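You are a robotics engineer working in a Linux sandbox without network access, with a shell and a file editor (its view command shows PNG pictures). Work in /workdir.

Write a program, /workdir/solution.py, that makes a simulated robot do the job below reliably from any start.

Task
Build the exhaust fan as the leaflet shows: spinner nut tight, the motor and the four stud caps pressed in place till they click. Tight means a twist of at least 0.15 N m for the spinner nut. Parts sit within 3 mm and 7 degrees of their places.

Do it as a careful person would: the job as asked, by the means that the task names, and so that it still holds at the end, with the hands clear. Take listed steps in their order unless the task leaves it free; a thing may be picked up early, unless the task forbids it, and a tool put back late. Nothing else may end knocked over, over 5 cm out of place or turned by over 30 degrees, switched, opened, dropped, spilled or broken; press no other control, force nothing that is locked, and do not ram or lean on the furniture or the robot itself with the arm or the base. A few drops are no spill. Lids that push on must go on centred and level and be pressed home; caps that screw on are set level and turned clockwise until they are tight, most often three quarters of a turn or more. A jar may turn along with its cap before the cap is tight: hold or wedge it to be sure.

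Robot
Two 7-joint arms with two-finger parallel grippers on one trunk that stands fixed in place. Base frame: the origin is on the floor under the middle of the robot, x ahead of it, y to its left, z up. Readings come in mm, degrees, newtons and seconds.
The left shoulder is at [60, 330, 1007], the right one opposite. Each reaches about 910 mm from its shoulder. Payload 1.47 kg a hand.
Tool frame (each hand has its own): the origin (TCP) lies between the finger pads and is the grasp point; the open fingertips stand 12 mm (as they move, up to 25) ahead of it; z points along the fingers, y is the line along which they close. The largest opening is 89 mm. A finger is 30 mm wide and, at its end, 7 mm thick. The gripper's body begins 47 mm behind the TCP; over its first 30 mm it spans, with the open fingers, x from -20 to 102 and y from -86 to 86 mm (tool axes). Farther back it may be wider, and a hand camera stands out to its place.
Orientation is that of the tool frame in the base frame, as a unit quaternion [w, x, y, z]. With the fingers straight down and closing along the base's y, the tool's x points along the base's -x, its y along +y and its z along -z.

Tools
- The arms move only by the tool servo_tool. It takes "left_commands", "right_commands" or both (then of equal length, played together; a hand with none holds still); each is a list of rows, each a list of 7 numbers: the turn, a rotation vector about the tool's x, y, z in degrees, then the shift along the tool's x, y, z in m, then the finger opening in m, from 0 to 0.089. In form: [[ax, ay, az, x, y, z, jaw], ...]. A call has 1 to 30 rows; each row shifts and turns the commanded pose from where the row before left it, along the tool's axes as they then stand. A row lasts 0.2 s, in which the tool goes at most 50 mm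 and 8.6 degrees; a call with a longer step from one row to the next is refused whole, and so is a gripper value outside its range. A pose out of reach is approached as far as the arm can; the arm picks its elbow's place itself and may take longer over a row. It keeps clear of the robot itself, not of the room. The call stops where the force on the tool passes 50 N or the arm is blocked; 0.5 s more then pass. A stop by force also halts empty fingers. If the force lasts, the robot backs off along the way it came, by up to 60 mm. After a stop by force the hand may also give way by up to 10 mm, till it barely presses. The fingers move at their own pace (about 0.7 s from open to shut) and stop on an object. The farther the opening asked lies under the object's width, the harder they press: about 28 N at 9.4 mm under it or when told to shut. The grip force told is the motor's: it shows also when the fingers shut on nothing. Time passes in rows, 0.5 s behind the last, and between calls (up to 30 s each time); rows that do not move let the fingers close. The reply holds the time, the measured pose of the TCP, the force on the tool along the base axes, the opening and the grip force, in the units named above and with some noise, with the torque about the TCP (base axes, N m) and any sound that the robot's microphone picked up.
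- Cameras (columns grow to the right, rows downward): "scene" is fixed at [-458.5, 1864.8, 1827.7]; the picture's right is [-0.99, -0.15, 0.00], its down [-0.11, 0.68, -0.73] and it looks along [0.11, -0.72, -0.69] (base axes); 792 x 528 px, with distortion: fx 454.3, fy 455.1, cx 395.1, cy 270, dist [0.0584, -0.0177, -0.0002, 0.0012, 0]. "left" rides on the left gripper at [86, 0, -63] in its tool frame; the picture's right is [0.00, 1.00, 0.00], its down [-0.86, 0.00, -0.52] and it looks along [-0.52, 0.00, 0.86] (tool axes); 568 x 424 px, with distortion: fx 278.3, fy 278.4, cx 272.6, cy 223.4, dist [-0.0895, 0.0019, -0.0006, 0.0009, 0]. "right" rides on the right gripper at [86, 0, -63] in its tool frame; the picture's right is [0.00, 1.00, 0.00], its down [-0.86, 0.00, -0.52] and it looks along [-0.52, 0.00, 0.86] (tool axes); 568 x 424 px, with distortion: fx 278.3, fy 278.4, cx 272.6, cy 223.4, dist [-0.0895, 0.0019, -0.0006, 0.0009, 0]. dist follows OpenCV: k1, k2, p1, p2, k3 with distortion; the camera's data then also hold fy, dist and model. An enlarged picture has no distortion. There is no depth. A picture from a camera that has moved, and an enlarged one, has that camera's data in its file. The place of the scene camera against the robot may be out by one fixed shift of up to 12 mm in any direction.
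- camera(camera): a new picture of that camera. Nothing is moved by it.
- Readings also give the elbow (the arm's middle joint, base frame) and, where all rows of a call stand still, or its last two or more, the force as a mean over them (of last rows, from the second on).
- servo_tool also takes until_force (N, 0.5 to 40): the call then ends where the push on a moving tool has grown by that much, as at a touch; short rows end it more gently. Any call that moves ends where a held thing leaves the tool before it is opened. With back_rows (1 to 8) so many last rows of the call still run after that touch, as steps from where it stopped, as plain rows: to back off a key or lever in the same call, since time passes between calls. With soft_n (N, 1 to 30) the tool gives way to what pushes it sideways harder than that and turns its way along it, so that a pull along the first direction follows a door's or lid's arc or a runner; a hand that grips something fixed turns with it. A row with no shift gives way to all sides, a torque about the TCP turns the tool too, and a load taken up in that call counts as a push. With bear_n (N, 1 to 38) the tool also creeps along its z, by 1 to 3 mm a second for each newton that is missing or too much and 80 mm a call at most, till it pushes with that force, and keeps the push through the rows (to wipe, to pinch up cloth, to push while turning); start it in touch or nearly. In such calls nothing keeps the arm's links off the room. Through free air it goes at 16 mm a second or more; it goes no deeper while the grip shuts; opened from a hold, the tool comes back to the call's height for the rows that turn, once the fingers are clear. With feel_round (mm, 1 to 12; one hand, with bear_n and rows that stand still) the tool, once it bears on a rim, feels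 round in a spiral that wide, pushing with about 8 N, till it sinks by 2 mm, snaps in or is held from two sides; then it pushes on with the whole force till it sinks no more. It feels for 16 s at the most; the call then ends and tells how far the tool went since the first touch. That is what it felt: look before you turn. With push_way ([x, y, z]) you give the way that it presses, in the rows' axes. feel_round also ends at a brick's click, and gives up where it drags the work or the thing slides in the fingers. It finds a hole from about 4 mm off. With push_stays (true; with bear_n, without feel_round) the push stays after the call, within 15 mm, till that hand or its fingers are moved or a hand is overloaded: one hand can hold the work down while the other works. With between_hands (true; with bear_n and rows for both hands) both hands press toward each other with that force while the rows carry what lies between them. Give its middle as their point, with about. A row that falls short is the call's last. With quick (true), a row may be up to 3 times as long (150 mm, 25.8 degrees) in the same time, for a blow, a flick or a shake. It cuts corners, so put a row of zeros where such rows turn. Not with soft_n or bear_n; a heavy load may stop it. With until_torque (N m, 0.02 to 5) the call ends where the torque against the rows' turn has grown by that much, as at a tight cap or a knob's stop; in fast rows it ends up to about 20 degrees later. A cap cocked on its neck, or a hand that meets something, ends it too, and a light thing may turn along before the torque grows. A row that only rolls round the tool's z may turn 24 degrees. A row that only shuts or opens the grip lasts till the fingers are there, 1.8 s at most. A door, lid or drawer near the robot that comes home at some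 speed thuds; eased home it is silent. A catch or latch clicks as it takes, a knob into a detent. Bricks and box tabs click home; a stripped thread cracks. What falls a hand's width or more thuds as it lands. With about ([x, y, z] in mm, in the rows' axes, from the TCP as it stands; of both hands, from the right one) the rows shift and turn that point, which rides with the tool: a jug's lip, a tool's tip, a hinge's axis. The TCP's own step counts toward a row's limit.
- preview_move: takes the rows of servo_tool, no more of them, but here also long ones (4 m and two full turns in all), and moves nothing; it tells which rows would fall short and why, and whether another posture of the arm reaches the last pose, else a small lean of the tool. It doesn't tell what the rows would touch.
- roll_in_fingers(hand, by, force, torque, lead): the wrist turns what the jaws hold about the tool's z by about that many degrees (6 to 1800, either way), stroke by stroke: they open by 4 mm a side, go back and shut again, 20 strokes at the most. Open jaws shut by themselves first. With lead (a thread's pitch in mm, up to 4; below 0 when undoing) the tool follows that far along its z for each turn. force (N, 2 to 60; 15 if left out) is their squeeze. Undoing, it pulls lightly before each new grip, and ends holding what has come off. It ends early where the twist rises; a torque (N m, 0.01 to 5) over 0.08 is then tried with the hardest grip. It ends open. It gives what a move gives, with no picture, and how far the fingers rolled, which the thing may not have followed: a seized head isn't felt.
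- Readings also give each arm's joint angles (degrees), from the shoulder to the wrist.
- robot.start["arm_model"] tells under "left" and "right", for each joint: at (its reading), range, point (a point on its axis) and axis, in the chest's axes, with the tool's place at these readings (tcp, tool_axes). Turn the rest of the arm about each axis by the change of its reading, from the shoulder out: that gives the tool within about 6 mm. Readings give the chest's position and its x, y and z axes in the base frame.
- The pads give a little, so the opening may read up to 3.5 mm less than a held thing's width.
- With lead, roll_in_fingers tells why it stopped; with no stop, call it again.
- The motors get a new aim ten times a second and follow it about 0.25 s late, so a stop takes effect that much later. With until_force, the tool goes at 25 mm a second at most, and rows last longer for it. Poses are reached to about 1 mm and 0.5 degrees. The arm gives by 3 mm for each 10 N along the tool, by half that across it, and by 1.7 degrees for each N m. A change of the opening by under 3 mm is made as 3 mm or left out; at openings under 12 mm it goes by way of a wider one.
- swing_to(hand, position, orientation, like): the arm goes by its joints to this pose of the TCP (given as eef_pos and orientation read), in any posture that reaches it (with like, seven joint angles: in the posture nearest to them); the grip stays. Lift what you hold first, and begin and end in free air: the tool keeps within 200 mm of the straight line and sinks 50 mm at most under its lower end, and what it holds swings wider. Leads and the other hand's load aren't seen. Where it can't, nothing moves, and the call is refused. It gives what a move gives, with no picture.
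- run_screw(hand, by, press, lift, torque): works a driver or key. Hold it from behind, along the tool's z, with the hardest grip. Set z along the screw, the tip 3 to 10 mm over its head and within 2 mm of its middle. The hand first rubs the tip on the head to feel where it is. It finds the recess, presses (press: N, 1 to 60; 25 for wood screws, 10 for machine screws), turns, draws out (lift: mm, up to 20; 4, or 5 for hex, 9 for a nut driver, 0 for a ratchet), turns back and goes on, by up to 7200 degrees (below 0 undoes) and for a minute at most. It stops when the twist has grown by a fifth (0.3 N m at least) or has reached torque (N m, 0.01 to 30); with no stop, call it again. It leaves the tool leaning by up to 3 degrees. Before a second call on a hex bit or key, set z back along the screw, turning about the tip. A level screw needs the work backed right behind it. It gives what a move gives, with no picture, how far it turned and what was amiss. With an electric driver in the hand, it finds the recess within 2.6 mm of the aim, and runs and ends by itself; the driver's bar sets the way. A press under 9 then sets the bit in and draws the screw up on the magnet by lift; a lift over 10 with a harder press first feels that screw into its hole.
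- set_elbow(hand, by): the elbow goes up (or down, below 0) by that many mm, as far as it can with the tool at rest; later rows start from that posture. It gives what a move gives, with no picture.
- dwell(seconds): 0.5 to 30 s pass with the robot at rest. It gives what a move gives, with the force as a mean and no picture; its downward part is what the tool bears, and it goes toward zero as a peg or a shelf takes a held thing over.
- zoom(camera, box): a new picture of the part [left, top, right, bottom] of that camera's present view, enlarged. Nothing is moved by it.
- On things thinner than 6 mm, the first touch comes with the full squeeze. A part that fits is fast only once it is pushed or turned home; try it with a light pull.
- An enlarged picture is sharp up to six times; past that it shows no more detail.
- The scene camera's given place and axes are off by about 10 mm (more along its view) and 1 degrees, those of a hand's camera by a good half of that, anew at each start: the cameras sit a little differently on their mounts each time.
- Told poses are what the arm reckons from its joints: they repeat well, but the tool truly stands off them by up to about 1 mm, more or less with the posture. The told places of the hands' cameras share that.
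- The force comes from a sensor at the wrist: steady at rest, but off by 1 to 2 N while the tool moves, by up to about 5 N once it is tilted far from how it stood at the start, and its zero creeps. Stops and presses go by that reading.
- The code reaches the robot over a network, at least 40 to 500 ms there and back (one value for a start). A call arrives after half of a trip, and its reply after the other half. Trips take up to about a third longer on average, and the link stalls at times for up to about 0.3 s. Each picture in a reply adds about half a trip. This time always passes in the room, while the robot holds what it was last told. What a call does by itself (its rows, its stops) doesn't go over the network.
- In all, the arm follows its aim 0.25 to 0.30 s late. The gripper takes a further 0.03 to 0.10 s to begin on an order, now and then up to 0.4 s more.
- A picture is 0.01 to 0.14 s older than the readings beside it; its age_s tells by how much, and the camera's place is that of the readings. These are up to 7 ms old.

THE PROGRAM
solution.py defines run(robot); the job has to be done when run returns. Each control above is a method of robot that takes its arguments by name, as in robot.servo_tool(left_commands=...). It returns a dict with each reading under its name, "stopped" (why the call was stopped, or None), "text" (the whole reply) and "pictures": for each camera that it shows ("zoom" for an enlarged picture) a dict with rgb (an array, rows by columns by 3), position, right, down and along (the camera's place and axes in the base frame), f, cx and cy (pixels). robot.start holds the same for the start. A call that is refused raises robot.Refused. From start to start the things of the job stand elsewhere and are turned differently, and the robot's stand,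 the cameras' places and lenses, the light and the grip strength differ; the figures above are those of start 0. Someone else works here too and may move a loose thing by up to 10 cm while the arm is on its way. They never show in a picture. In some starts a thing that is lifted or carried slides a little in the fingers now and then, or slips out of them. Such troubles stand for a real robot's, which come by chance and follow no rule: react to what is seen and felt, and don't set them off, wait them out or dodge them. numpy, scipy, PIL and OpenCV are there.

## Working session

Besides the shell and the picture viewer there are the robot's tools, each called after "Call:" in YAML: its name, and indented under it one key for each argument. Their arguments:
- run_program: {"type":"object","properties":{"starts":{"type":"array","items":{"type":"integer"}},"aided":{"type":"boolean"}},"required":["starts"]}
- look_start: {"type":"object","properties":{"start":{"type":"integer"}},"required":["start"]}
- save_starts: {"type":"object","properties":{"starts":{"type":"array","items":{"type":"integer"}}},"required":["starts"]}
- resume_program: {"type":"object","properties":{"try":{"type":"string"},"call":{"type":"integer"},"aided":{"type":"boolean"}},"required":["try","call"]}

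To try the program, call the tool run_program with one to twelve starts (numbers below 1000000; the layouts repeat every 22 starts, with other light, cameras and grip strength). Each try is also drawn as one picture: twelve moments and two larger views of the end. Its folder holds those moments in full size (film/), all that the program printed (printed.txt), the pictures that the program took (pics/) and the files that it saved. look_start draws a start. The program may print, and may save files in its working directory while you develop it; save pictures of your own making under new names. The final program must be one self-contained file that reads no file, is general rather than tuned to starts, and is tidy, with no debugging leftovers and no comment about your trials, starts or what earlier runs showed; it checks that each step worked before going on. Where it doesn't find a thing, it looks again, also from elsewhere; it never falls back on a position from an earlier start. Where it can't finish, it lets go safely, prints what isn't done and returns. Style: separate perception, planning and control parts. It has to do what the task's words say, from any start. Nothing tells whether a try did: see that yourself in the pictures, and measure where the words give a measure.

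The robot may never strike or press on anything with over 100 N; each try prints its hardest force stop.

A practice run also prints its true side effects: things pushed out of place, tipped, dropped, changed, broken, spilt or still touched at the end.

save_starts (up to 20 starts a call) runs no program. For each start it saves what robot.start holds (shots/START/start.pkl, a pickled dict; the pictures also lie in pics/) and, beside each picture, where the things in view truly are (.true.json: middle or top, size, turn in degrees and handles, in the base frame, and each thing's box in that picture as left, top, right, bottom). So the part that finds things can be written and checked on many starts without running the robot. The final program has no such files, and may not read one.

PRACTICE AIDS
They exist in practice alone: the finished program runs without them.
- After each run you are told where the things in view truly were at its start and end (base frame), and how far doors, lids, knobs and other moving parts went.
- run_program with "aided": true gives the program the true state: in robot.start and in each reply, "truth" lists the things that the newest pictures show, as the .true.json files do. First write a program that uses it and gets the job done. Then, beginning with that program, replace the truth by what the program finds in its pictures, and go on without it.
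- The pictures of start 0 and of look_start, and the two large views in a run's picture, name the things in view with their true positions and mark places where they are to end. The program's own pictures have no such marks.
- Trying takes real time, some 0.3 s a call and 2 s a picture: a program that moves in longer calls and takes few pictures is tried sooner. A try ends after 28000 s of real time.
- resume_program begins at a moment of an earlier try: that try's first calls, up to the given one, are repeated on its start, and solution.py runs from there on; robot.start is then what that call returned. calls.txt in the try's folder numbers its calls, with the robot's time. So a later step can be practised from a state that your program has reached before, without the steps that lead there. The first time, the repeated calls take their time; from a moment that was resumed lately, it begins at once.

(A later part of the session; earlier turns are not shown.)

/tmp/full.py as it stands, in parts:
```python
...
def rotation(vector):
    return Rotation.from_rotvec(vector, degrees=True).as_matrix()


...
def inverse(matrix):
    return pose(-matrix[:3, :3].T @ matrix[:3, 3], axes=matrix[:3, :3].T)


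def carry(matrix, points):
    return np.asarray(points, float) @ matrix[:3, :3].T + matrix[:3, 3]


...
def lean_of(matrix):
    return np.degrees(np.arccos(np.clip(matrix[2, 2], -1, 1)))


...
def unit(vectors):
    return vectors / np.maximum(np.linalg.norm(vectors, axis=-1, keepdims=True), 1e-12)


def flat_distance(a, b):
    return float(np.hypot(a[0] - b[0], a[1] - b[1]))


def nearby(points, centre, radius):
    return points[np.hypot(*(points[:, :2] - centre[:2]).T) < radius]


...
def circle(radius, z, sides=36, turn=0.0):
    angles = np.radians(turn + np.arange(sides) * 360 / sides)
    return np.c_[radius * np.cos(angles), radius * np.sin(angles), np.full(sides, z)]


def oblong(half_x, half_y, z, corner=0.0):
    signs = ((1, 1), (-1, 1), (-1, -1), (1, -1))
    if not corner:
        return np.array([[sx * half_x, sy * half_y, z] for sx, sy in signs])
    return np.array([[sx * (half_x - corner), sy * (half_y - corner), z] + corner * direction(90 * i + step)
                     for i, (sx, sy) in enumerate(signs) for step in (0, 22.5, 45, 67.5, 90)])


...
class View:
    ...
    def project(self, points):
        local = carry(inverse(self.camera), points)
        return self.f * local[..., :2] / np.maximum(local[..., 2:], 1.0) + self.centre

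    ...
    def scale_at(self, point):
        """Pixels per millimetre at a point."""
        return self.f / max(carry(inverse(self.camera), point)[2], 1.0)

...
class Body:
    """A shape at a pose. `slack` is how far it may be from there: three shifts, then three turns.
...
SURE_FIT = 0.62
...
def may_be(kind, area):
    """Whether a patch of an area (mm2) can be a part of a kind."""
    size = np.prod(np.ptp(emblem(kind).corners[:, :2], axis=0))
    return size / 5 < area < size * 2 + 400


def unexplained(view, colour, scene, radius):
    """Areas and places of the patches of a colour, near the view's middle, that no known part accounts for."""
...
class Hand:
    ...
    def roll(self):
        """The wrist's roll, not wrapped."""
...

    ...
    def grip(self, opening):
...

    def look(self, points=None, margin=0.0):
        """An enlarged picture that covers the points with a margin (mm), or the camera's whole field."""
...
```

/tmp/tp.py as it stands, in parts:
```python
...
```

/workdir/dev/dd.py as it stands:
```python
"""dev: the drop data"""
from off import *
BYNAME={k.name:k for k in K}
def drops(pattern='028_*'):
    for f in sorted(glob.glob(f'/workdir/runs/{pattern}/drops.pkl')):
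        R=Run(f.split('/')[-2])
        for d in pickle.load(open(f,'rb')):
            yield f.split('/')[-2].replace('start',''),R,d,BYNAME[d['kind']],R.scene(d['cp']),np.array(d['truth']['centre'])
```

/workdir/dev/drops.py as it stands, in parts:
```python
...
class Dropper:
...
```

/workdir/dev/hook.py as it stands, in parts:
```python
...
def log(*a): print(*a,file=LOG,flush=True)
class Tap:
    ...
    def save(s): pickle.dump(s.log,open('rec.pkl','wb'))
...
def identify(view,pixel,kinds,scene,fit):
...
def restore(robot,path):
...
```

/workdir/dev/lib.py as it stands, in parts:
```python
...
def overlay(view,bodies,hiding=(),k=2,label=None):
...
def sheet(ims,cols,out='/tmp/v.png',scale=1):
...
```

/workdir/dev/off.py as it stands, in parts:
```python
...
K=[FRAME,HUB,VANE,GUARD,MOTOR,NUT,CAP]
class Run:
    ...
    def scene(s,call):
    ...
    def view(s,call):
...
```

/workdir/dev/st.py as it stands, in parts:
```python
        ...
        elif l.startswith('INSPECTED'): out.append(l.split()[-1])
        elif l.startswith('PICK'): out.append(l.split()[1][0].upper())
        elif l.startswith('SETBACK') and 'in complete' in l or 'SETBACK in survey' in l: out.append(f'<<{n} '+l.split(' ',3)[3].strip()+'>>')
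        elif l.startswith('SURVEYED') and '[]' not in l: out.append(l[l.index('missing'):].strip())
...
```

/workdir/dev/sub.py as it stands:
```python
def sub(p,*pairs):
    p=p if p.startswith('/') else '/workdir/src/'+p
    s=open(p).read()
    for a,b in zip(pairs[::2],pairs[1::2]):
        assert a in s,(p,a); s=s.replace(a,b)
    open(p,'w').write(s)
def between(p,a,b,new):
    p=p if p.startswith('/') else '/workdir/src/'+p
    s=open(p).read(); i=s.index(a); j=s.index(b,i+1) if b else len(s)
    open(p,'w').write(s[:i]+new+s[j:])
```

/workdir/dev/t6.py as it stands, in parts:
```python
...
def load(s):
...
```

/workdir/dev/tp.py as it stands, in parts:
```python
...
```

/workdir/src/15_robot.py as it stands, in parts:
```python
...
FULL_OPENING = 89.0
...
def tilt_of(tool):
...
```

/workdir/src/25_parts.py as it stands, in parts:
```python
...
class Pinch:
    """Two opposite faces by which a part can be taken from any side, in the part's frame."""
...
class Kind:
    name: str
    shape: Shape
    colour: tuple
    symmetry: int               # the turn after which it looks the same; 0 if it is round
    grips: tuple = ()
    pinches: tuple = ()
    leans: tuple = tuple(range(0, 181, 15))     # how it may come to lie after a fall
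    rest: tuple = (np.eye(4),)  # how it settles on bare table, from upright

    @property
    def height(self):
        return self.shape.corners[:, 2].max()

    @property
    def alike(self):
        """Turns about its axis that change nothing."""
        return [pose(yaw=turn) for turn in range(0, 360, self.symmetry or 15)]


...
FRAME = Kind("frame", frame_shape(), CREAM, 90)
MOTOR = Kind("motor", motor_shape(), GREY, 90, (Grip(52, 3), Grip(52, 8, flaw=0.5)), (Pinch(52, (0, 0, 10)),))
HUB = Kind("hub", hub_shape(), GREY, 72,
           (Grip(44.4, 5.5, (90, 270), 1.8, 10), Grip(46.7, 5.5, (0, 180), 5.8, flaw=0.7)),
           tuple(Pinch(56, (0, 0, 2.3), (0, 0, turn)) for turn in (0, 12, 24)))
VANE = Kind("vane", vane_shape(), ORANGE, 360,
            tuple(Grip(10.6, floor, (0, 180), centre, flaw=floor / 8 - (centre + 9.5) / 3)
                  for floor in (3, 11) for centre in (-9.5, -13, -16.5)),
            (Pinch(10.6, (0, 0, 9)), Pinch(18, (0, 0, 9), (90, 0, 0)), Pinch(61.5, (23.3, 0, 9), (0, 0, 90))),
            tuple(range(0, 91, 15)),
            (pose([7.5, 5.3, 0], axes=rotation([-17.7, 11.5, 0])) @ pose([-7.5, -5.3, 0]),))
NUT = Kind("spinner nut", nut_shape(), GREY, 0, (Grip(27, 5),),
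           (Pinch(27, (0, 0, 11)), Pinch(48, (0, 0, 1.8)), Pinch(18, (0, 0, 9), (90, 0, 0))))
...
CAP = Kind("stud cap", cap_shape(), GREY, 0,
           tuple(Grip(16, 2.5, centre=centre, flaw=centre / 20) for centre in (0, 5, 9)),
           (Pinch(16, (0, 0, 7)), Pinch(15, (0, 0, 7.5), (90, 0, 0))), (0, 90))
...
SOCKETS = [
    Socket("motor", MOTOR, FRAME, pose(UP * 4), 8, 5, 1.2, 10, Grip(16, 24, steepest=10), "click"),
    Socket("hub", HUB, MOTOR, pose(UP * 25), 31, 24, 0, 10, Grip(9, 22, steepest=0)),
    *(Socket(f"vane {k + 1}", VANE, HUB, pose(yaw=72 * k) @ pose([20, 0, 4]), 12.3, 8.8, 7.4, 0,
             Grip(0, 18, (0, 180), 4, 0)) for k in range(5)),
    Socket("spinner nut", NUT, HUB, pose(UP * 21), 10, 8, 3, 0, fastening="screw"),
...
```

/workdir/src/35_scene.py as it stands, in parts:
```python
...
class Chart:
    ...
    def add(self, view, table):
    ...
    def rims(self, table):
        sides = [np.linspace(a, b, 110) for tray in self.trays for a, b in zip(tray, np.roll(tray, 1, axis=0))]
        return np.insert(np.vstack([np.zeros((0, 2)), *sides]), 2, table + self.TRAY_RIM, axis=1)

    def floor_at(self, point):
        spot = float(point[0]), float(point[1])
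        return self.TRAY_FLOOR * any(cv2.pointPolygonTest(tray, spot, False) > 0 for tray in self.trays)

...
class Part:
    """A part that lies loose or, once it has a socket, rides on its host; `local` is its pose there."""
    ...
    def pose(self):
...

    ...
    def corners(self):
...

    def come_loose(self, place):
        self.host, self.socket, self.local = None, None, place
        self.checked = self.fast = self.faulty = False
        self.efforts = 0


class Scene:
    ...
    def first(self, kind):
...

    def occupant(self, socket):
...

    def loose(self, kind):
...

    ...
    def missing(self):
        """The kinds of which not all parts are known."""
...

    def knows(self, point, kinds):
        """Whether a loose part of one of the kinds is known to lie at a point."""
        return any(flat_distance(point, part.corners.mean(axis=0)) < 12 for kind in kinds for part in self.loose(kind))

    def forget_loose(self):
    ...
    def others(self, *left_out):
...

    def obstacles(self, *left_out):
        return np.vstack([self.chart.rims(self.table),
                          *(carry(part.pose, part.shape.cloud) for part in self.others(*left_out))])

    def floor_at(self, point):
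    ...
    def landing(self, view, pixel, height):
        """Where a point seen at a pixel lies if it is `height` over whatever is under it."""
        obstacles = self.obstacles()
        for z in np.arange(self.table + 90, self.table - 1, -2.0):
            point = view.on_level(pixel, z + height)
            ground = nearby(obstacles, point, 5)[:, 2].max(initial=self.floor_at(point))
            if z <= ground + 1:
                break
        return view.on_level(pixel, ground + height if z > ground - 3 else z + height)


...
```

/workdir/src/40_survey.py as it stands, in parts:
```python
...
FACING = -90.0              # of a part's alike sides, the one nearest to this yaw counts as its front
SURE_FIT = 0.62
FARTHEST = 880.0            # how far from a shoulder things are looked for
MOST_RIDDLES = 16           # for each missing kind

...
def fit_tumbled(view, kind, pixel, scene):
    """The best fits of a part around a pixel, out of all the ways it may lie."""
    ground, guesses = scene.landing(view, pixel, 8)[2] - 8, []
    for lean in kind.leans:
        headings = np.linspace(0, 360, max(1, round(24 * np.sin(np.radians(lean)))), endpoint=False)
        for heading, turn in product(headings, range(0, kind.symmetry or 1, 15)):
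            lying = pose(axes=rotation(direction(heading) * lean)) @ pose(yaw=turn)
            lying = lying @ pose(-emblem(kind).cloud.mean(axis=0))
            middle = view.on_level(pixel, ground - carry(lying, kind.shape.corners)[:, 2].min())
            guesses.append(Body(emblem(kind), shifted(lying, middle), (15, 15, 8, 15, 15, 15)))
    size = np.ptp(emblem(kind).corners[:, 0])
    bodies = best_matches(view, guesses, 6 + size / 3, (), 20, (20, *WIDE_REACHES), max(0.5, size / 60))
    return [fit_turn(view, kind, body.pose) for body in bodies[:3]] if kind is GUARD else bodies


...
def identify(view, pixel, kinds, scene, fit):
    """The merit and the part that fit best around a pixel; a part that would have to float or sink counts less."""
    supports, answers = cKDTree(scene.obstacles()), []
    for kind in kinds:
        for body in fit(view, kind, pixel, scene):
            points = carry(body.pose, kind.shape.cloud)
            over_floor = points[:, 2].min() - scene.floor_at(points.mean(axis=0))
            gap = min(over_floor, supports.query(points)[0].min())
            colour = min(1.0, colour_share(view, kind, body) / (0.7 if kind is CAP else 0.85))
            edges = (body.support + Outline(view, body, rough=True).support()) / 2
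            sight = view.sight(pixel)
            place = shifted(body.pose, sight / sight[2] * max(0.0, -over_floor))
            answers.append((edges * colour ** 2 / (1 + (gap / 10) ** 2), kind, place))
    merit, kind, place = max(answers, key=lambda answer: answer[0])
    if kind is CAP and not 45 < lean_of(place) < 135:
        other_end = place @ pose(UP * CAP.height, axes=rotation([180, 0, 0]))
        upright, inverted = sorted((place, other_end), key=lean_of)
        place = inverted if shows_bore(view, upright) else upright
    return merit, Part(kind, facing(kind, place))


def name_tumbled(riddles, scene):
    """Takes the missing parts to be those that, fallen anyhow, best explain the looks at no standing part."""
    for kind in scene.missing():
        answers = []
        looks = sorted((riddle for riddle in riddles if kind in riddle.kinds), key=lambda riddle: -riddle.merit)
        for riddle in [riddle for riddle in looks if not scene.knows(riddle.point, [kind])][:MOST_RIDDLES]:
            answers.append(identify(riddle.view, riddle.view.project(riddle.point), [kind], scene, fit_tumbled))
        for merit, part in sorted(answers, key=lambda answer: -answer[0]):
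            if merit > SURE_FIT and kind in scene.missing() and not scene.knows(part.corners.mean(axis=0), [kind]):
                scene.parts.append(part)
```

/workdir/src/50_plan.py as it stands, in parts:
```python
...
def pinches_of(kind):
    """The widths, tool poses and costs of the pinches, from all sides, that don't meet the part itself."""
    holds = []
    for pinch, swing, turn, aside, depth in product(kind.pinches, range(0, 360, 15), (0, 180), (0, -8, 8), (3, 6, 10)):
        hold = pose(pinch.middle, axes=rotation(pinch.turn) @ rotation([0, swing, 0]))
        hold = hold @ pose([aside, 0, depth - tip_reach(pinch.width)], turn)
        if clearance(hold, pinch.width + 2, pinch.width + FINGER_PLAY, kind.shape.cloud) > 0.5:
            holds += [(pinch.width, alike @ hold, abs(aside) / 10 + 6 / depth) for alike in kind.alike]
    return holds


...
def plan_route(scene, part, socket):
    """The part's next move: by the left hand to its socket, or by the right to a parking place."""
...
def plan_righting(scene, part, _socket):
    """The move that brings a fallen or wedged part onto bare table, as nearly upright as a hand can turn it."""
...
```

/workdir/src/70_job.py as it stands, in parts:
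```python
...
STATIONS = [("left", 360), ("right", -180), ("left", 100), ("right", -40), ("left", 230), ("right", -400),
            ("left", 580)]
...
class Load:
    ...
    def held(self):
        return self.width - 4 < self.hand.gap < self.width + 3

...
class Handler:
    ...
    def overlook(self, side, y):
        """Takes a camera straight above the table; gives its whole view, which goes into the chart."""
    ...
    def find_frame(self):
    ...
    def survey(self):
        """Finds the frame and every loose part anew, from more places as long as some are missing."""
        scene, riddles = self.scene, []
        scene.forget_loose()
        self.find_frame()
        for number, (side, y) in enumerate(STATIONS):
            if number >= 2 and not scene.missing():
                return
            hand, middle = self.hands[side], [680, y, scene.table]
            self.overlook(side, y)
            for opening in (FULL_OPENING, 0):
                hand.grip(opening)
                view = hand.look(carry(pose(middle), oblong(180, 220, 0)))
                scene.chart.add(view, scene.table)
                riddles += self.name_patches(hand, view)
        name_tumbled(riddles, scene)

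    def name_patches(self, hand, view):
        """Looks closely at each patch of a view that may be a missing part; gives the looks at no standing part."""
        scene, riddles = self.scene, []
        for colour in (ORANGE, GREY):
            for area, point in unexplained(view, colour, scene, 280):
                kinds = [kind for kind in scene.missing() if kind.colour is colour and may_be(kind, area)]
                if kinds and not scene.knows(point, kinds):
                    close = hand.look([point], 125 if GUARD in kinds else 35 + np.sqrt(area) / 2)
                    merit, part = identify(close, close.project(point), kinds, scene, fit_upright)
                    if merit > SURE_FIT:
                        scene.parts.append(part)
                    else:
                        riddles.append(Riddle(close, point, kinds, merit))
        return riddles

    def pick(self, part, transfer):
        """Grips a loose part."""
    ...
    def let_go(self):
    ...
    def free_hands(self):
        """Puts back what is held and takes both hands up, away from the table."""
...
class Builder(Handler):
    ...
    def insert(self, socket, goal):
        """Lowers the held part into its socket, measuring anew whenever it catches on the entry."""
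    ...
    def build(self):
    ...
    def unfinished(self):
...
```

```bash
cat /tmp/o1 /tmp/o2; cd /workdir/dev; cat > t_.py <<'E'
from dd import *
ims=[]
for i,(name,R,d,k,S,c) in enumerate(drops()):
    if i%2!=int(sys.argv[1]): continue
    w=R.view(d['wide']); P=[(a,p) for a,p in unexplained(w,k.colour,S,400) if may_be(k,a)]
    px=w.project(c); dist,a,p=min([(np.linalg.norm(w.project(p)-px)/w.scale_at(c),a,p) for a,p in P]+[(999,0,c)],key=lambda e:e[0])
    if dist>20: p=c
    v=R.view(d['close']); out=[]
    for fit in (fit_upright,fit_tumbled):
        m,part=identify(v,v.project(p),[k],S,fit); mid=carry(part.pose,(k.shape.corners.min(0)+k.shape.corners.max(0))/2)
        out.append('%.2f lean %3.0f %s'%(m,lean_of(part.pose),(mid-c).round(0)))
        if m>SURE_FIT: break
    txt=''
    if m>SURE_FIT:
        S.parts.append(part); sock=next((s for s in SOCKETS if s.kind is k and not S.occupant(s)),None); t=time.time()
        for h in (MOTOR,HUB):
            pass
        tr=plan_route(S,part,sock) or plan_righting(S,part,sock)
        txt='NO WAY' if not tr else '%s w%.0f cost %.1f tilt %.0f'%(tr.side,tr.width,tr.cost,tilt_of(part.pose@tr.hold))+(' -> lean %.0f tilt %.0f at %s fall %.0f'%(lean_of(tr.goal),tilt_of(tr.goal@tr.hold),tr.goal[:2,3].round(0),carry(tr.goal,k.shape.corners)[:,2].min()-S.table) if tr.righting else '')+' %.0fs'%(time.time()-t)
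    print(name,d['close'],k.name[-4:],d['truth']['tilt'],'patch %.0f'%dist,' | '.join(out),txt,flush=True)
E
python t_.py 0 > /tmp/o1 2>&1 & python t_.py 1 > /tmp/o2 2>&1; wait; sort /tmp/o1 /tmp/o2
```

```text
('guard', 'guard') 6 [(0.85, '2', 25, 0), (0.86, '3', 26, 0), (0.87, '0', 25, 0), (0.87, '4', 26, 0)] max lean 0
(None, 'spinner nut') 10 [(0.32, '1', 35, 1), (0.3, '1', 27, 1), (0.22, '10', 46, 2), (0.21, '0', 34, 1)] max lean 4
('junk tumbled', 'motor') 11 [(0.45, '3', 35, 104), (0.37, '3', 27, 106), (0.29, '1', 27, 153), (0.28, '1', 35, 152)] max lean 172
('junk tumbled', 'hub') 11 [(0.39, '1', 35, 166), (0.37, '1', 27, 166), (0.3, '3', 35, 150), (0.28, '3', 27, 152)] max lean 166
('junk tumbled', 'spinner nut') 14 [(0.48, '10', 46, 95), (0.46, '1', 35, 105), (0.43, '1', 27, 114), (0.37, '0', 34, 102)] max lean 176
(None, 'stud cap') 1 [(0.27, '1', 28, 1)] max lean 1
('junk tumbled', 'stud cap') 3 [(0.5, '0', 26, 94), (0.43, '1', 28, 105), (0.07, '3', 28, 91)] max lean 105
('stud cap', 'stud cap') 24 [(0.83, '2', 30, 0), (0.84, '3', 31, 0), (0.85, '0', 30, 0), (0.86, '3', 30, 0)] max lean 1
('vane', 'vane') 30 [(0.86, '2', 42, 3), (0.88, '4', 45, 3), (0.89, '0', 42, 2), (0.89, '4', 42, 2)] max lean 3
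('motor', 'motor') 6 [(0.72, '2', 45, 0), (0.73, '4', 46, 0), (0.75, '0', 47, 1), (0.75, '3', 48, 0)] max lean 1
('hub', 'hub') 6 [(0.74, '4', 47, 0), (0.79, '3', 49, 0), (0.8, '0', 48, 0), (0.8, '2', 46, 1)] max lean 1
('spinner nut', 'spinner nut') 6 [(0.82, '2', 47, 0), (0.85, '1', 49, 0), (0.86, '3', 50, 0), (0.89, '10', 48, 0)] max lean 0
(None, 'motor') 2 [(0.17, '3', 35, 1), (0.09, '0', 33, 0)] max lean 1
(None, 'hub') 3 [(0.08, '10', 33, 0), (0.08, '10', 26, 0), (0.08, '0', 46, 0)] max lean 0
('frame', 'spinner nut') 2 [(0.26, '4', 34, 2), (0.26, '4', 27, 2)] max lean 2
('guard', 'guard') 8 [(0.87, '7', 26, 0), (0.88, '5', 25, 0), (0.89, '8', 25, 0), (0.9, '6', 25, 0)] max lean 0
(None, 'hub') 5 [(0.1, '8', 36, 1), (0.07, '7', 42, 2), (0.07, '7', 28, 1), (0.06, '5', 33, 1)] max lean 2
('junk tumbled', 'motor') 17 [(0.35, '9', 26, 155), (0.33, '9', 37, 154), (0.3, '9', 38, 74), (0.3, '9', 27, 88)] max lean 156
('junk tumbled', 'hub') 16 [(0.28, '9', 38, 169), (0.26, '9', 27, 169), (0.24, '9', 37, 154), (0.24, '9', 26, 159)] max lean 169
('junk tumbled', 'spinner nut') 24 [(0.45, '9', 39, 117), (0.35, '9', 38, 98), (0.34, '8', 27, 136), (0.33, '9', 27, 101)] max lean 146
('stud cap', 'stud cap') 16 [(0.82, '6', 32, 0), (0.83, '6', 33, 0), (0.88, '5', 28, 0), (0.88, '5', 29, 0)] max lean 1
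('vane', 'vane') 23 [(0.85, '6', 49, 2), (0.86, '5', 42, 2), (0.87, '6', 46, 2), (0.9, '5', 41, 2)] max lean 3
('motor', 'motor') 4 [(0.71, '7', 56, 0), (0.72, '6', 50, 0), (0.74, '5', 45, 1), (0.74, '9', 51, 0)] max lean 1
('hub', 'hub') 5 [(0.76, '8', 49, 0), (0.76, '9', 52, 0), (0.77, '6', 51, 0), (0.8, '7', 57, 0)] max lean 0
(None, 'spinner nut') 10 [(0.28, '9', 38, 1), (0.28, '9', 27, 1), (0.21, '9', 37, 1), (0.2, '9', 26, 0)] max lean 3
('spinner nut', 'spinner nut') 4 [(0.83, '7', 58, 0), (0.85, '5', 48, 0), (0.89, '9', 53, 0), (0.91, '6', 52, 0)] max lean 0
('frame', 'spinner nut') 2 [(0.25, '6', 26, 2), (0.23, '6', 38, 2)] max lean 2
(None, 'stud cap') 20 [(0.56, '7', 32, 3), (0.54, '8', 27, 1), (0.54, '7', 29, 7), (0.47, '7', 31, 1)] max lean 7
('junk tumbled', 'stud cap') 20 [(0.72, '7', 29, 80), (0.69, '8', 27, 99), (0.68, '7', 32, 93), (0.64, '6', 27, 116)] max lean 116
(None, 'motor') 1 [(0.1, '7', 44, 0)] max lean 0
('vane', 'guard') 9 [(0.24, '8', 69, 2), (0.23, '7', 61, 2), (0.23, '7', 55, 2), (0.2, '7', 81, 2)] max lean 2
(None, 'guard') 4 [(0.23, '8', 72, 1), (0.05, '7', 68, 2), (0.04, '7', 71, 2), (0.01, '8', 87, 1)] max lean 2
('junk tumbled', 'guard') 4 [(0.33, '7', 71, 34), (0.31, '8', 72, 23), (0.08, '7', 68, 37), (0.01, '8', 87, 30)] max lean 37
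('frame', 'motor') 1 [(0.34, '8', 26, 2)] max lean 2
('motor', 'spinner nut') 1 [(0.48, '8', 48, 3)] max lean 3
                       ^^^^^^^^^^^
       ~~~~~~~~~~^^^^^^^^^^^^^
    goal = socket_pose(scene, socket)
    return scene.first(socket.host).pose @ socket.place
    tr=plan_route(S,part,sock) or plan_righting(S,part,sock)
  File "/tmp/built_1000.py", line 1237, in socket_pose
  File "/tmp/built_1000.py", line 1260, in plan_route
  File "/workdir/dev/t_.py", line 18, in <module>
028_1 200 vane 90 patch 6 0.30 lean   1 [ 12.   5. -18.] | 0.89 lean  90 [ 0. -2.  2.] NO WAY
028_1 236 vane 89 patch 16 0.33 lean   1 [-13.  -1.  -9.] | 0.48 lean  93 [-32.  -3.  16.] 
028_1 274 vane 21 patch 8 0.32 lean   3 [-0. -2.  2.] | 0.72 lean  21 [-1. -3.  1.] right w11 cost 1.7 tilt 21 1s
028_1 293 vane 22 patch 16 0.35 lean   1 [4. 2. 3.] | 0.96 lean  22 [-0. -2.  1.] left w11 cost 6.8 tilt 22 1s
028_1 357  cap 88 patch 3 0.58 lean   5 [ 0. -4.  1.] | 0.78 lean  80 [ 0. -4.  3.] left w15 cost 25.7 tilt 10 -> lean 90 tilt 0 at [532.  25.] fall 0 2s
028_1 374  cap 90 patch 1 0.43 lean   5 [-0. -3.  1.] | 0.75 lean 104 [-1. -4.  4.] left w16 cost 25.5 tilt 15 -> lean 80 tilt 25 at [535.  12.] fall 0 2s
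028_1 391  cap 90 patch 161 0.59 lean   3 [ 2. -4.  0.] | 0.89 lean  90 [ 1. -3.  0.] left w16 cost 10.5 tilt 3 -> lean 35 tilt 55 at [539.  25.] fall -0 3s
028_1 408  cap 0 patch 1 0.88 lean   0 [ 0. -2.  1.] left w16 cost 2.9 tilt 25 0s
028_20 157 vane 37 patch 6 0.35 lean   4 [-1. -1.  2.] | 0.89 lean  37 [-1. -1.  1.] NO WAY
028_20 221 uard 16 patch 10 0.60 lean   2 [  4.   8. -10.] | 0.92 lean  15 [ 2. -1. -0.] left w28 cost 0.3 tilt 17 0s
028_20 264  cap 0 patch 2 0.92 lean   0 [ 2. -1.  1.] left w16 cost 2.2 tilt 25 0s
028_20 299  cap 0 patch 5 0.92 lean   1 [2. 0. 5.] left w16 cost 2.2 tilt 25 0s
028_21 231 vane 21 patch 12 0.15 lean   2 [10.  6.  4.] | 0.82 lean  21 [-2.  1.  1.] left w11 cost 4.8 tilt 21 0s
028_21 346  cap 90 patch 2 0.51 lean   4 [-3.  1. -0.] | 0.82 lean  90 [-2.  2. -0.] left w16 cost 12.1 tilt 1 -> lean 35 tilt 55 at [523.  41.] fall 8 2s
028_21 380  cap 90 patch 4 0.40 lean   2 [ 0.  1. -1.] | 0.77 lean  90 [-3.  1. -0.] left w16 cost 12.4 tilt 8 -> lean 35 tilt 55 at [523.  41.] fall 0 2s
028_3 435  nut 0 patch 4 0.67 lean   3 [ 1. -2.  2.] left w27 cost 0.8 tilt 3 0s
028_3 495  cap 90 patch 3 0.58 lean   1 [ 1. -2. -0.] | 0.90 lean  90 [ 2. -1.  0.] left w16 cost 11.8 tilt 4 -> lean 35 tilt 55 at [524.   3.] fall -0 2s
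028_3 529  cap 0 patch 3 0.82 lean   0 [ 2. -1.  0.] left w16 cost 3.9 tilt 30 0s
028_4 314  nut 20 patch 5 0.33 lean   2 [ 5. -5. -6.] | 0.84 lean  19 [ 2. -1.  0.] left w27 cost 0.0 tilt 19 0s
028_4 357  cap 90 patch 3 0.40 lean   2 [ 0.  2. 14.] | 0.69 lean  88 [ 2. -0.  1.] NO WAY
028_4 391  cap 0 patch 2 0.89 lean   0 [ 2. -1.  0.] left w16 cost 1.8 tilt 20 0s
028_8 364  nut 180 patch 999 0.11 lean   0 [8. 4. 1.] | 0.16 lean 146 [11.  5.  6.] 
028_8 421  cap 90 patch 4 0.44 lean   3 [ 2.  2. -1.] | 0.64 lean  90 [ 1.  1. -0.] NO WAY
028_8 456  cap 180 patch 2 0.74 lean 179 [-0.  1.  0.] left w16 cost 37.5 tilt 29 -> lean 95 tilt 55 at [516.   5.] fall 15 2s
AttributeError: 'NoneType' object has no attribute 'host'
Traceback (most recent call last):
```

```bash
cd /workdir/dev; cat > t2_.py <<'E'
from dd import *
ims=[]
for run,call in (('026_start7',29),('026_start8',27),('026_start7',32),('026_start6',27)):
    D=[d for d,*_ in pickle.load(open('/tmp/id_b.pkl.ev','rb')) if d['run']==run and d['call']==call][0]
    R=Run(run); v=R.view(call); S=Scene(); S.table=D['table']; S.chart.trays=D['trays']; S.parts=[Part(K[k],p) for k,p in D['parts'] if K[k] is FRAME]
    m,p=identify(v,D['pixel'],[CAP],S,fit_tumbled); ims.append(overlay(v,[Body(p.shape,p.pose)],k=1,label='%.2f'%m))
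for name,R,d,k,S,c in drops():
    if (name,d['close']) in (('028_1',200),('028_20',157),('028_1',357),('028_8',421)):
        v=R.view(d['close']); m,p=identify(v,v.project(c),[k],S,fit_tumbled); im=overlay(v,[Body(p.shape,p.pose)],k=1,label=name)
        for q in v.project(S.chart.rims(S.table)): cv2.circle(im,tuple(int(x) for x in q),2,(255,0,0),-1)
        ims.append(im)
sheet(ims,4,scale=.8)
E
python t2_.py
```

```text
(no output)
```

View /tmp/v.png

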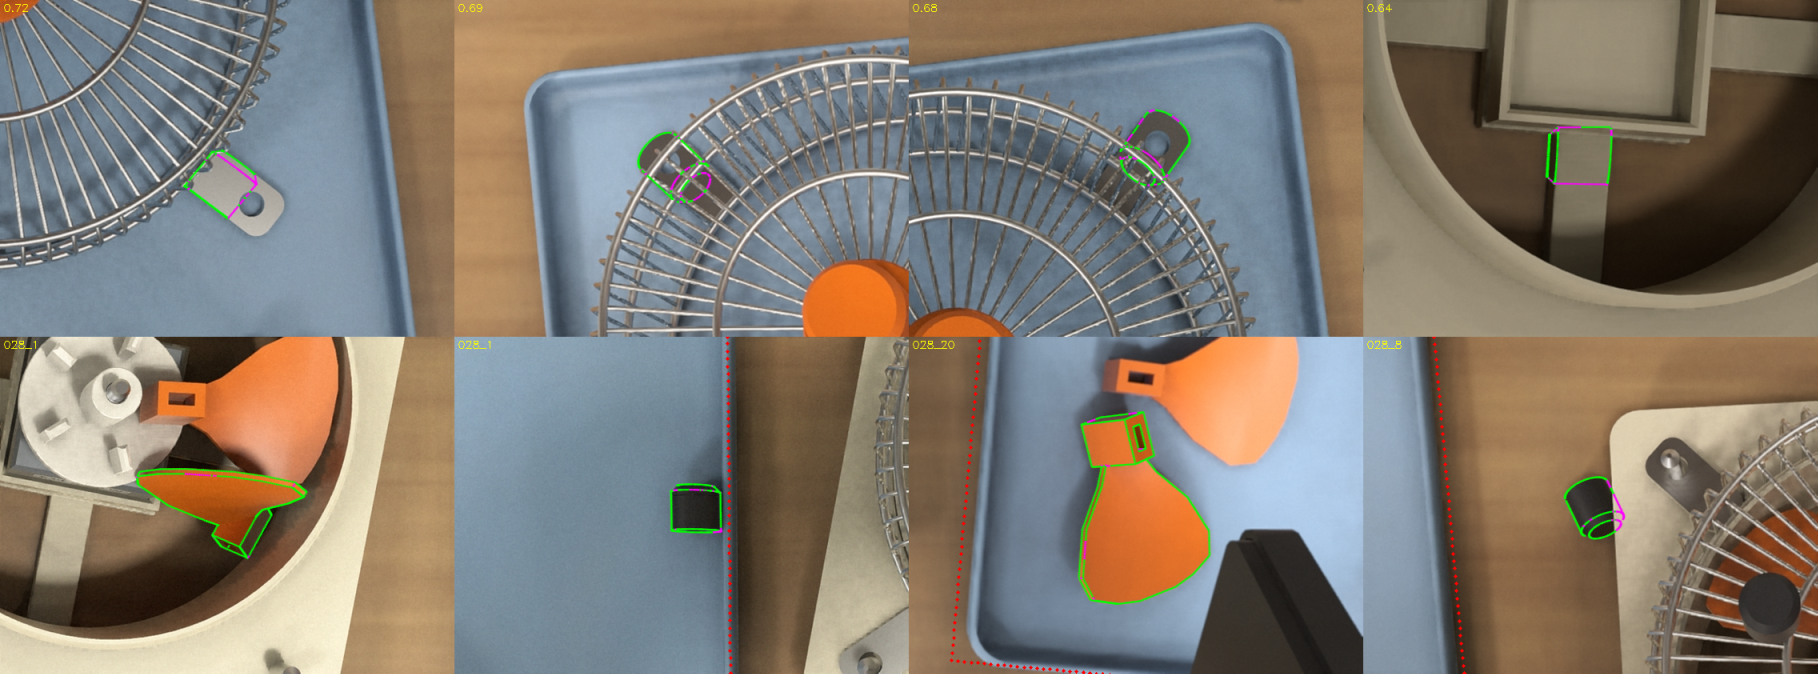

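```bash
cd /workdir/dev; python - <<'E'
from sub import *
sub('25_parts.py','''            (Pinch(10.6, (0, 0, 9)), Pinch(18, (0, 0, 9), (90, 0, 0)), Pinch(61.5, (23.3, 0, 9), (0, 0, 90))),
''','''            (Pinch(10.6, (0, 0, 9)), Pinch(18, (0, 0, 9), (90, 0, 0)), Pinch(61.5, (23.3, 0, 9), (0, 0, 90)),
             Pinch(4.6, (38, 0, 9), (109, 0, 0))),
''')
sub('35_scene.py','''        sides = [np.linspace(a, b, 110) for tray in self.trays for a, b in zip(tray, np.roll(tray, 1, axis=0))]
''','''        outlines = [tray - inset * unit(tray - tray.mean(axis=0)) for tray in self.trays for inset in (2, 6, 10)]
        sides = [np.linspace(a, b, 110) for line in outlines for a, b in zip(line, np.roll(line, 1, axis=0))]
''')
sub('40_survey.py','''    ground, guesses = scene.landing(view, pixel, 8)[2] - 8, []
''','''    ground, guesses = scene.landing(view, pixel, 8)[2] - 8, []
    sway = 0.1 if kind is CAP else 15
''','(15, 15, 8, 15, 15, 15)','(15, 15, 8, sway, sway, 15)','SURE_FIT = 0.62','SURE_STANDING, SURE_TUMBLED, LIKELY = 0.67, 0.75, 0.58     # merits','MOST_RIDDLES = 16           # for each missing kind','MOST_RIDDLES = 6            # that are worked out for each missing kind at a time')
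between('40_survey.py','def name_tumbled',None,'''def solve_riddles(riddles, scene):
    """The merits and the missing parts that, fallen anyhow, may explain the looks at no standing part."""
    answers = []
    for kind in scene.missing():
        looks = [riddle for riddle in riddles if kind in riddle.kinds and not scene.knows(riddle.point, riddle.kinds)]
        for riddle in sorted(looks, key=lambda look: -look.merit)[:MOST_RIDDLES]:
            answers.append(identify(riddle.view, riddle.view.project(riddle.point), [kind], scene, fit_tumbled))
    return answers


def adopt(answers, scene, least):
    """Takes the best answers of at least some merit for the missing parts."""
    for merit, part in sorted(answers, key=lambda answer: -answer[0]):
        alike = [kind for kind in {socket.kind for socket in SOCKETS} if kind.colour is part.kind.colour]
        if merit > least and part.kind in scene.missing() and not scene.knows(part.middle, alike):
            scene.parts.append(part)
''')
sub('35_scene.py','''    def come_loose(''','''    @property
    def middle(self):
        return carry(self.pose, self.shape.cloud.mean(axis=0))

    def come_loose(''','flat_distance(point, part.corners.mean(axis=0)) < 12','flat_distance(point, part.middle) < 12')
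sub('50_plan.py','''    for pinch, swing, turn, aside, depth in product(kind.pinches, range(0, 360, 15), (0, 180), (0, -8, 8), (3, 6, 10)):
''','''    for pinch, swing, turn, aside, depth in product(kind.pinches, range(0, 360, 15), (0, 180),
                                                    range(-12, 13, 6), (3, 6, 10)):
''')
between('70_job.py','        scene, riddles = self.scene, []\n        scene.forget_loose','    def name_patches','''        scene, riddles, answers = self.scene, [], []
        scene.forget_loose()
        self.find_frame()
        for number, (side, y) in enumerate(STATIONS):
            hand, middle = self.hands[side], [680, y, scene.table]
            self.overlook(side, y)
            for opening in (FULL_OPENING, 0):
                hand.grip(opening)
                view = hand.look(carry(pose(middle), oblong(180, 220, 0)))
                scene.chart.add(view, scene.table)
                riddles += self.name_patches(hand, view)
            if number > 0:
                answers += solve_riddles(riddles, scene)
                riddles.clear()
                adopt(answers, scene, SURE_TUMBLED)
                if not scene.missing():
                    return
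        adopt(answers, scene, LIKELY)

''')
sub('70_job.py','merit > SURE_FIT','merit > SURE_STANDING','return self.width - 4 < self.hand.gap','return max(self.width - 4, 0.6) < self.hand.gap')
sub('t_.py'.join(['/workdir/dev/','']),'if m>SURE_FIT: break','if m>SURE_STANDING: break','if m>SURE_FIT:\n','if m>LIKELY:\n','tr=plan_route(S,part,sock) or','tr=(plan_route(S,part,sock) if S.first(sock.host) else None) or','sock=next((s for s in SOCKETS if s.kind is k and not S.occupant(s)),None)','sock=next((s for s in SOCKETS if s.kind is k and not S.occupant(s)),next(s for s in SOCKETS if s.kind is k))')
E
python - <<'E'
import sys; sys.path.insert(0,'/workdir/dev')
from lib import *
P=carry(inverse(pose((38,0,9),axes=rotation((109,0,0)))),VANE.shape.cloud); q=P[(np.abs(P[:,0])<16)&(np.abs(P[:,2])<26)]; print(q[:,1].min(),q[:,1].max())
from collections import Counter
for k in (VANE,CAP,NUT,HUB,MOTOR): t=time.time(); print(k.name,Counter(w for w,_,_ in pinches_of(k)),time.time()-t)
E
python t_.py 0 > /tmp/o1 2>&1 & python t_.py 1 > /tmp/o2 2>&1; wait; sort /tmp/o1 /tmp/o2 | grep -v "cap 0 .*lean   [012] "
```

```text
-2.5499804230025838 2.73835256613315
vane Counter({18: 720, 61.5: 720, 4.6: 328, 10.6: 180}) 0.24794244766235352
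stud cap Counter({16: 17280, 15: 17280}) 0.37656307220458984
spinner nut Counter({48: 17280, 18: 17280, 27: 1728}) 0.47281527519226074
hub Counter({56: 10800}) 0.2959718704223633
motor Counter({52: 2880}) 0.0951228141784668
028_1 200 vane 90 patch 6 0.30 lean   1 [ 12.   5. -18.] | 0.89 lean  90 [ 0. -2.  2.] NO WAY
028_1 236 vane 89 patch 16 0.33 lean   1 [-13.  -1.  -9.] | 0.48 lean  93 [-32.  -3.  16.] 
028_1 274 vane 21 patch 8 0.32 lean   3 [-0. -2.  2.] | 0.72 lean  21 [-1. -3.  1.] right w11 cost 1.7 tilt 21 1s
028_1 293 vane 22 patch 16 0.35 lean   1 [4. 2. 3.] | 0.96 lean  22 [-0. -2.  1.] left w11 cost 6.0 tilt 22 1s
028_1 357  cap 88 patch 3 0.60 lean   5 [-1. -7.  9.] | 0.66 lean  90 [-0. -6. 10.] left w16 cost 10.2 tilt 0 -> lean 35 tilt 55 at [539.  25.] fall 0 4s
028_1 374  cap 90 patch 1 0.48 lean   5 [-3. -7. 10.] | 0.74 lean  90 [ 0. -5.  0.] NO WAY
028_1 391  cap 90 patch 161 0.59 lean   3 [ 2. -4.  0.] | 0.92 lean  90 [ 1. -3.  0.] left w16 cost 10.4 tilt 0 -> lean 35 tilt 55 at [539.  25.] fall 0 3s
028_20 139 hub 0 patch 6 0.88 lean   0 [ 2. -1.  0.] NO WAY
028_20 157 vane 37 patch 6 0.35 lean   4 [-1. -1.  2.] | 0.89 lean  37 [-1. -1.  1.] NO WAY
028_20 203  nut 23 patch 8 0.57 lean   2 [ 0.  2. -7.] | 0.85 lean  23 [-2. -1. -0.] right w27 cost 0.1 tilt 23 0s
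028_20 221 uard 16 patch 10 0.60 lean   2 [  4.   8. -10.] | 0.92 lean  15 [ 2. -1. -0.] left w28 cost 0.3 tilt 17 0s
028_21 213 vane 21 patch 3 0.28 lean   1 [-9. -4.  3.] | 0.81 lean  21 [-1.  1.  1.] left w11 cost 5.2 tilt 21 1s
028_21 231 vane 21 patch 12 0.15 lean   2 [10.  6.  4.] | 0.82 lean  21 [-2.  1.  1.] left w11 cost 4.8 tilt 21 0s
028_21 346  cap 90 patch 2 0.51 lean   4 [-3.  1. -0.] | 0.76 lean  90 [-2.  2. -0.] left w16 cost 15.2 tilt 0 -> lean 35 tilt 55 at [523.  41.] fall 13 3s
028_21 380  cap 90 patch 4 0.40 lean   2 [ 0.  1. -1.] | 0.70 lean  90 [-3.  1. -0.] left w15 cost 24.1 tilt 0 -> lean 90 tilt 0 at [532.  31.] fall 0 3s
028_3 399 vane 21 patch 18 0.37 lean   5 [ 1. -0.  2.] | 0.95 lean  21 [ 1. -1.  1.] right w11 cost 1.6 tilt 21 1s
028_3 435  nut 0 patch 4 0.67 lean   3 [ 1. -2.  2.] left w27 cost 0.8 tilt 3 0s
028_3 495  cap 90 patch 3 0.58 lean   1 [ 1. -2. -0.] | 0.84 lean  90 [ 2. -1.  0.] left w16 cost 10.5 tilt 45 -> lean 35 tilt 10 at [529.  -5.] fall 0 3s
028_4 294 vane 21 patch 4 0.37 lean   7 [10. -3.  6.] | 0.86 lean  21 [ 2. -1. -0.] left w11 cost 3.4 tilt 21 0s
028_4 314  nut 20 patch 5 0.33 lean   2 [ 5. -5. -6.] | 0.84 lean  19 [ 2. -1.  0.] left w27 cost 0.0 tilt 19 0s
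028_4 340  cap 88 patch 63 0.00 lean   1 [ -5. -10.  42.] | 0.00 lean  90 [-16. -14.  39.] 
028_4 357  cap 90 patch 3 0.40 lean   2 [ 0.  2. 14.] | 0.59 lean  90 [-0.  3. 13.] left w16 cost 10.7 tilt 0 -> lean 35 tilt 55 at [523.  39.] fall 0 2s
028_8 327 vane 31 patch 4 0.33 lean   2 [ 4.  2. -1.] | 0.88 lean  31 [1. 1. 0.] left w11 cost 7.0 tilt 31 1s
028_8 364  nut 180 patch 999 0.11 lean   0 [8. 4. 1.] | 0.16 lean 146 [11.  5.  6.] 
028_8 421  cap 90 patch 4 0.44 lean   3 [ 2.  2. -1.] | 0.67 lean  90 [ 1.  1. -0.] NO WAY
028_8 456  cap 180 patch 2 0.74 lean 179 [-0.  1.  0.] left w16 cost 37.2 tilt 29 -> lean 95 tilt 55 at [516.   5.] fall 13 2s
```

```bash
cd /workdir/dev; python - <<'E'
from sub import *
sub('25_parts.py','Pinch(4.6, (38, 0, 9), (109, 0, 0))','Pinch(4.6, (47, 0, 9), (108, 0, 0))')
between('35_scene.py','    def obstacles(self','    def floor_at(self, point):\n        return self.table','''    def surfaces(self, *left_out):
        return np.vstack([carry(part.pose, part.shape.cloud) for part in self.others(*left_out)])

    def obstacles(self, *left_out):
        return np.vstack([self.chart.rims(self.table), self.surfaces(*left_out)])

''')
sub('35_scene.py','''        obstacles = self.obstacles()
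        for z''','''        surfaces = self.surfaces()
        for z''','nearby(obstacles, point, 5)','nearby(surfaces, point, 4)')
sub('40_survey.py','cKDTree(scene.obstacles())','cKDTree(scene.surfaces())')
E
grep -n "obstacles(\*fan)\|\.obstacles(" ../src/*.py | cut -c1-140
cat > t2_.py <<'E'
from off import *
out=[]
for f in 'ab':
  for d,truth,t,rows in pickle.load(open(f'/tmp/id_{f}.pkl.ev','rb')):
    if truth or 6 not in d['kinds']: continue
    R=Run(d['run']); v=R.view(d['call']); S=Scene(); S.table=d['table']; S.chart.trays=d['trays']; S.parts=[Part(K[k],p) for k,p in d['parts'] if K[k] is FRAME]
    out.append(round(float(identify(v,d['pixel'],[CAP],S,fit_tumbled)[0]),2))
print(sorted(out))
E
python t2_.py > /tmp/o3 & (python t_.py 0 > /tmp/o1 2>&1; ) & python t_.py 1 > /tmp/o2 2>&1; wait; cat /tmp/o3; sort /tmp/o1 /tmp/o2 | grep  "cap [189]\|vane [89]"
```

```text
../src/50_plan.py:165:    kind, obstacles, start = part.kind, scene.obstacles(part), settled(part.pose)
../src/50_plan.py:184:    kind, obstacles = part.kind, scene.obstacles(part)
../src/50_plan.py:229:    thumb, obstacles = part.socket.thumb, nearby(scene.obstacles(part), part.position, 190)
../src/50_plan.py:283:    others = cKDTree(scene.obstacles(*fan)[:, :2])
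../src/70_job.py:65:        height = travel_level(hand.position, target[:3, 3], 50, 70, self.scene.obstacles())
../src/70_job.py:136:        hand, others, obstacles = self.hands[transfer.side], self.scene.others(part), self.scene.obstacles(part)
../src/70_job.py:158:        height = travel_level(hand.position, target[:3, 3], hanging, radius, self.scene.obstacles(load.part))
[0.06, 0.15, 0.15, 0.17, 0.32, 0.36, 0.38, 0.4, 0.4, 0.41, 0.43, 0.43, 0.45, 0.47, 0.51, 0.52, 0.53, 0.54, 0.56, 0.59, 0.61, 0.67, 0.69]
028_1 200 vane 90 patch 6 0.30 lean   1 [ 12.   5. -18.] | 0.89 lean  90 [ 0. -2.  2.] right w5 cost 20.1 tilt 43 -> lean 73 tilt 0 at [526.  89.] fall 0 2s
028_1 236 vane 89 patch 16 0.33 lean   1 [-13.  -1.  -9.] | 0.48 lean  93 [-32.  -3.  16.] 
028_1 357  cap 88 patch 3 0.58 lean   5 [ 0. -4.  1.] | 0.77 lean  90 [ 0. -3.  0.] left w15 cost 25.7 tilt 0 -> lean 90 tilt 0 at [532.  25.] fall 0 6s
028_1 374  cap 90 patch 1 0.43 lean   5 [-0. -3.  1.] | 0.66 lean  90 [ 0. -4.  0.] NO WAY
028_1 391  cap 90 patch 161 0.59 lean   3 [ 2. -4.  0.] | 0.92 lean  90 [ 1. -3.  0.] left w16 cost 10.4 tilt 0 -> lean 35 tilt 55 at [539.  25.] fall 0 4s
028_21 346  cap 90 patch 2 0.51 lean   4 [-3.  1. -0.] | 0.76 lean  90 [-2.  2. -0.] left w16 cost 15.2 tilt 0 -> lean 35 tilt 55 at [523.  41.] fall 13 3s
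028_21 380  cap 90 patch 4 0.40 lean   2 [ 0.  1. -1.] | 0.70 lean  90 [-3.  1. -0.] left w15 cost 24.1 tilt 0 -> lean 90 tilt 0 at [532.  31.] fall 0 3s
028_3 495  cap 90 patch 3 0.58 lean   1 [ 1. -2. -0.] | 0.84 lean  90 [ 2. -1.  0.] left w16 cost 10.5 tilt 45 -> lean 35 tilt 10 at [529.  -5.] fall 0 3s
028_4 340  cap 88 patch 63 0.00 lean   1 [ -5. -10.  42.] | 0.00 lean  90 [-16. -14.  39.] 
028_4 357  cap 90 patch 3 0.35 lean   2 [4. 2. 4.] | 0.81 lean  90 [ 2. -1. -0.] NO WAY
028_8 421  cap 90 patch 4 0.44 lean   3 [ 2.  2. -1.] | 0.67 lean  90 [ 1.  1. -0.] NO WAY
028_8 456  cap 180 patch 2 0.74 lean 179 [-0.  1.  0.] left w16 cost 37.2 tilt 29 -> lean 95 tilt 55 at [516.   5.] fall 13 2s
```

```bash
cd /workdir/dev; cat > slips.py <<'E'
"""dev: whole builds in which parts are let go in mid-carry"""
from drops import *
def arm(B,rng,chance):
    D=Dropper(B); S=B.scene; done=set(); pick,let_go,recover=B.pick,B.let_go,B.recover; seen=Counter()
    def socket(): return next(s for s in SOCKETS if not S.occupant(s))
    def pick2(part,tr):
        pick(part,tr); s=socket()
        if s.name not in done and not tr.righting and (tr.side=='left' or rng.random()<.45):
            done.add(s.name)
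            if rng.random()<chance.get(s.kind.name.split()[-1],0): D.left=rng.uniform(.1,1)*(flat_distance(part.position,tr.goal[:3,3])+110)
    def let_go2(): D.left=None; let_go()
    complete=B.complete
    def complete2(s):
        try: complete(s)
        except Setback as e:
            D.left=None
            if str(e).startswith(('no way','no loose')):
                seen[s.name]+=1
                if seen[s.name]>=2:
                    log('GAVEUP',s.name,e)
                    if s.kind is not CAP: raise KeyboardInterrupt
                    p=Part(CAP,s.place); p.host,p.socket,p.checked,p.fast=S.frame,s,True,True
                    for q in S.loose(CAP)[:1]: S.parts.remove(q)
                    S.parts.append(p); return
            raise
    B.pick,B.let_go,B.complete=pick2,let_go2,complete2
def main(robot,chance,path=None,seed=0):
    if path: B=restore(robot,path); B.prepare=lambda h:None; real=B.survey; B.survey=lambda:setattr(B,'survey',real)
    else: B=Builder(Tap(robot))
    arm(B,np.random.default_rng(seed+int(abs(robot.start['left_eef_pos'][0]*977+robot.start['right_eef_pos'][1]*131))),chance)
    try:
        with suppress(KeyboardInterrupt): B.build()
        B.free_hands(); print('not done:',B.unfinished())
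    finally: B.left.robot.save()
E
cat > ../solution.py <<'E'
import sys; sys.path.insert(0,'/workdir/dev')
from slips import main
def run(robot): main(robot,dict(motor=1,hub=1,vane=.4,nut=1,guard=1,cap=1))
E
python - <<'E'
import sys; sys.path.insert(0,'/workdir/dev')
from sub import *
sub('/workdir/dev/st.py',"""out.append(l.split()[1][0].upper())""","""out.append(l.split()[1][0].upper()+('(%s)'%re.search(r'lean (\\d+)',l).group(1) if int(re.search(r'lean (\\d+)',l).group(1))>5 else '')+('>'+l.split('to lean ')[1].split()[0] if 'RIGHTING' in l else ''))
        elif l.startswith(('DROP','GAVEUP')): out.append(l.split()[0])""","""out.append(f'<<{n} '+l.split(' ',3)[3].strip()+'>>')""","""out.append('' if 'held thing' in l or 'awkward' in l else f'<<{n} '+l.split(' ',3)[3].strip()+'>>')""")
E
(python tp.py 0 1 2 3 4 5 6 7 8 9 10 > /tmp/tp_a.txt & python tp.py 11 12 13 14 15 16 17 18 19 20 21 > /tmp/tp_b.txt; wait); diff <(cat /tmp/tp_a0.txt /tmp/tp_b0.txt | sed 's/ [0-9]*s$//; s/\([lr]\)[0-9]*\//\1/g') <(cat /tmp/tp_a.txt /tmp/tp_b.txt | sed 's/ [0-9]*s$//; s/\([lr]\)[0-9]*\//\1/g') | grep '^[<>]' | sort -k2,2n -s | head -24; grep -c "FAIL\|[LR][0-9]" /tmp/tp_a.txt /tmp/tp_b.txt
```

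```text
< 0 drag 0 r20l0 r10l0 l0 r0l0 r0l0 r0l0 r15l0 r0l0 l0 l25 l15 l0 l0
> 0 drag 0 r20l0 r10l0 l0 r0l0 r0l0 r0l0 r10l0 r0l0 l0 l25 l15 l0 l0
< 1 drag 0 r25l0 r15l5 l0 r0l0 r0l0 r15l0 r0l0 r0l0 l5 l25 l20 l0 l0
> 1 drag 0 r25l0 r15l5 l0 r0l0 r0l0 r25l0 r0l0 r0l0 l5 l25 l25 l0 l0
< 3 drag 0 r20l0 r10l5 l0 r0l0 r0l0 r15l0 r0l0 r0l0 l5 l30 l15 l0 l0
> 3 drag 0 r20l0 r10l5 l0 r0l0 r0l0 r15l0 r0l0 r0l0 l5 l30 l20 l0 l0
< 4 drag 0 r25l0 r15l0 l0 l0 l0 r15l0 r0l0 r0l0 l5 l25 l15 l0 l0
> 4 drag 0 r25l0 r15l0 l0 l0 r0l0 r25l0 r0l0 r0l0 l5 l25 l15 l0 l0
< 5 drag 28 r20l0 r10l0 l0 r0l0 r0l0 r10l0 r0l0 r0l0 l0 l25 l15 l0 l0
> 5 drag 28 r20l0 r10l0 l0 r0l0 r0l0 r15l0 r0l0 r0l0 l0 l25 l15 l0 l0
< 6 drag 23 r30l0 r15l0 l0 l0 l0 r0l0 r30l0 r0l0 l0 l20 l20 l0 l0
> 6 drag 23 r30l0 r15l0 l0 l0 l0 r0l0 r30l0 r0l0 l0 l25 l20 l0 l0
< 7 drag 34 r25l0 r15l0 r0l0 r0l0 r0l0 r15l0 r0l0 r0l0 l0 l25 l15 l0 l0
> 7 drag 34 r25l0 r15l0 r0l0 r0l0 r0l0 r20l0 r0l0 r0l0 l0 l25 l15 l0 l0
< 9 drag 21 r20l0 r10l0 l0 l0 r0l0 r15l0 r0l0 r0l0 l0 l25 l15 l0 l0
> 9 drag 21 r20l0 r10l0 l0 l0 r0l0 r10l0 r0l0 r0l0 l0 l25 l15 l0 l0
< 11 drag 35 r15l0 r10l0 l0 r0l0 r0l0 r0l0 r0l0 r0l0 l0 l20 l20 l0 l0
> 11 drag 35 r15l0 r10l0 l0 r0l0 r0l0 r0l0 r0l0 r0l0 l0 l25 l20 l0 l0
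< 12 drag 0 r25l0 r15l0 l0 l0 l0 r15l0 r0l0 r0l0 l0 l20 l15 l0 l0
> 12 drag 0 r25l0 r15l0 l0 l0 l0 r25l0 r0l0 r0l0 l0 l20 l15 l0 l0
< 14 drag 32 r25l0 r15l0 l0 r0l0 r0l0 r15l0 r0l0 r0l0 l0 l25 l20 l0 l0
> 14 drag 32 r25l0 r15l0 l0 r0l0 r0l0 r25l0 r0l0 r0l0 l0 l25 l20 l0 l0
< 16 drag 44 r15l0 r10l0 r0l0 r0l0 r0l0 r0l0 r0l0 r0l0 l5 l25 l15 l0 l0
> 16 drag 44 r15l0 r10l0 r0l0 r0l0 r0l0 r0l0 r0l0 r0l0 l5 l30 l15 l0 l0
/tmp/tp_a.txt:0
/tmp/tp_b.txt:0
```

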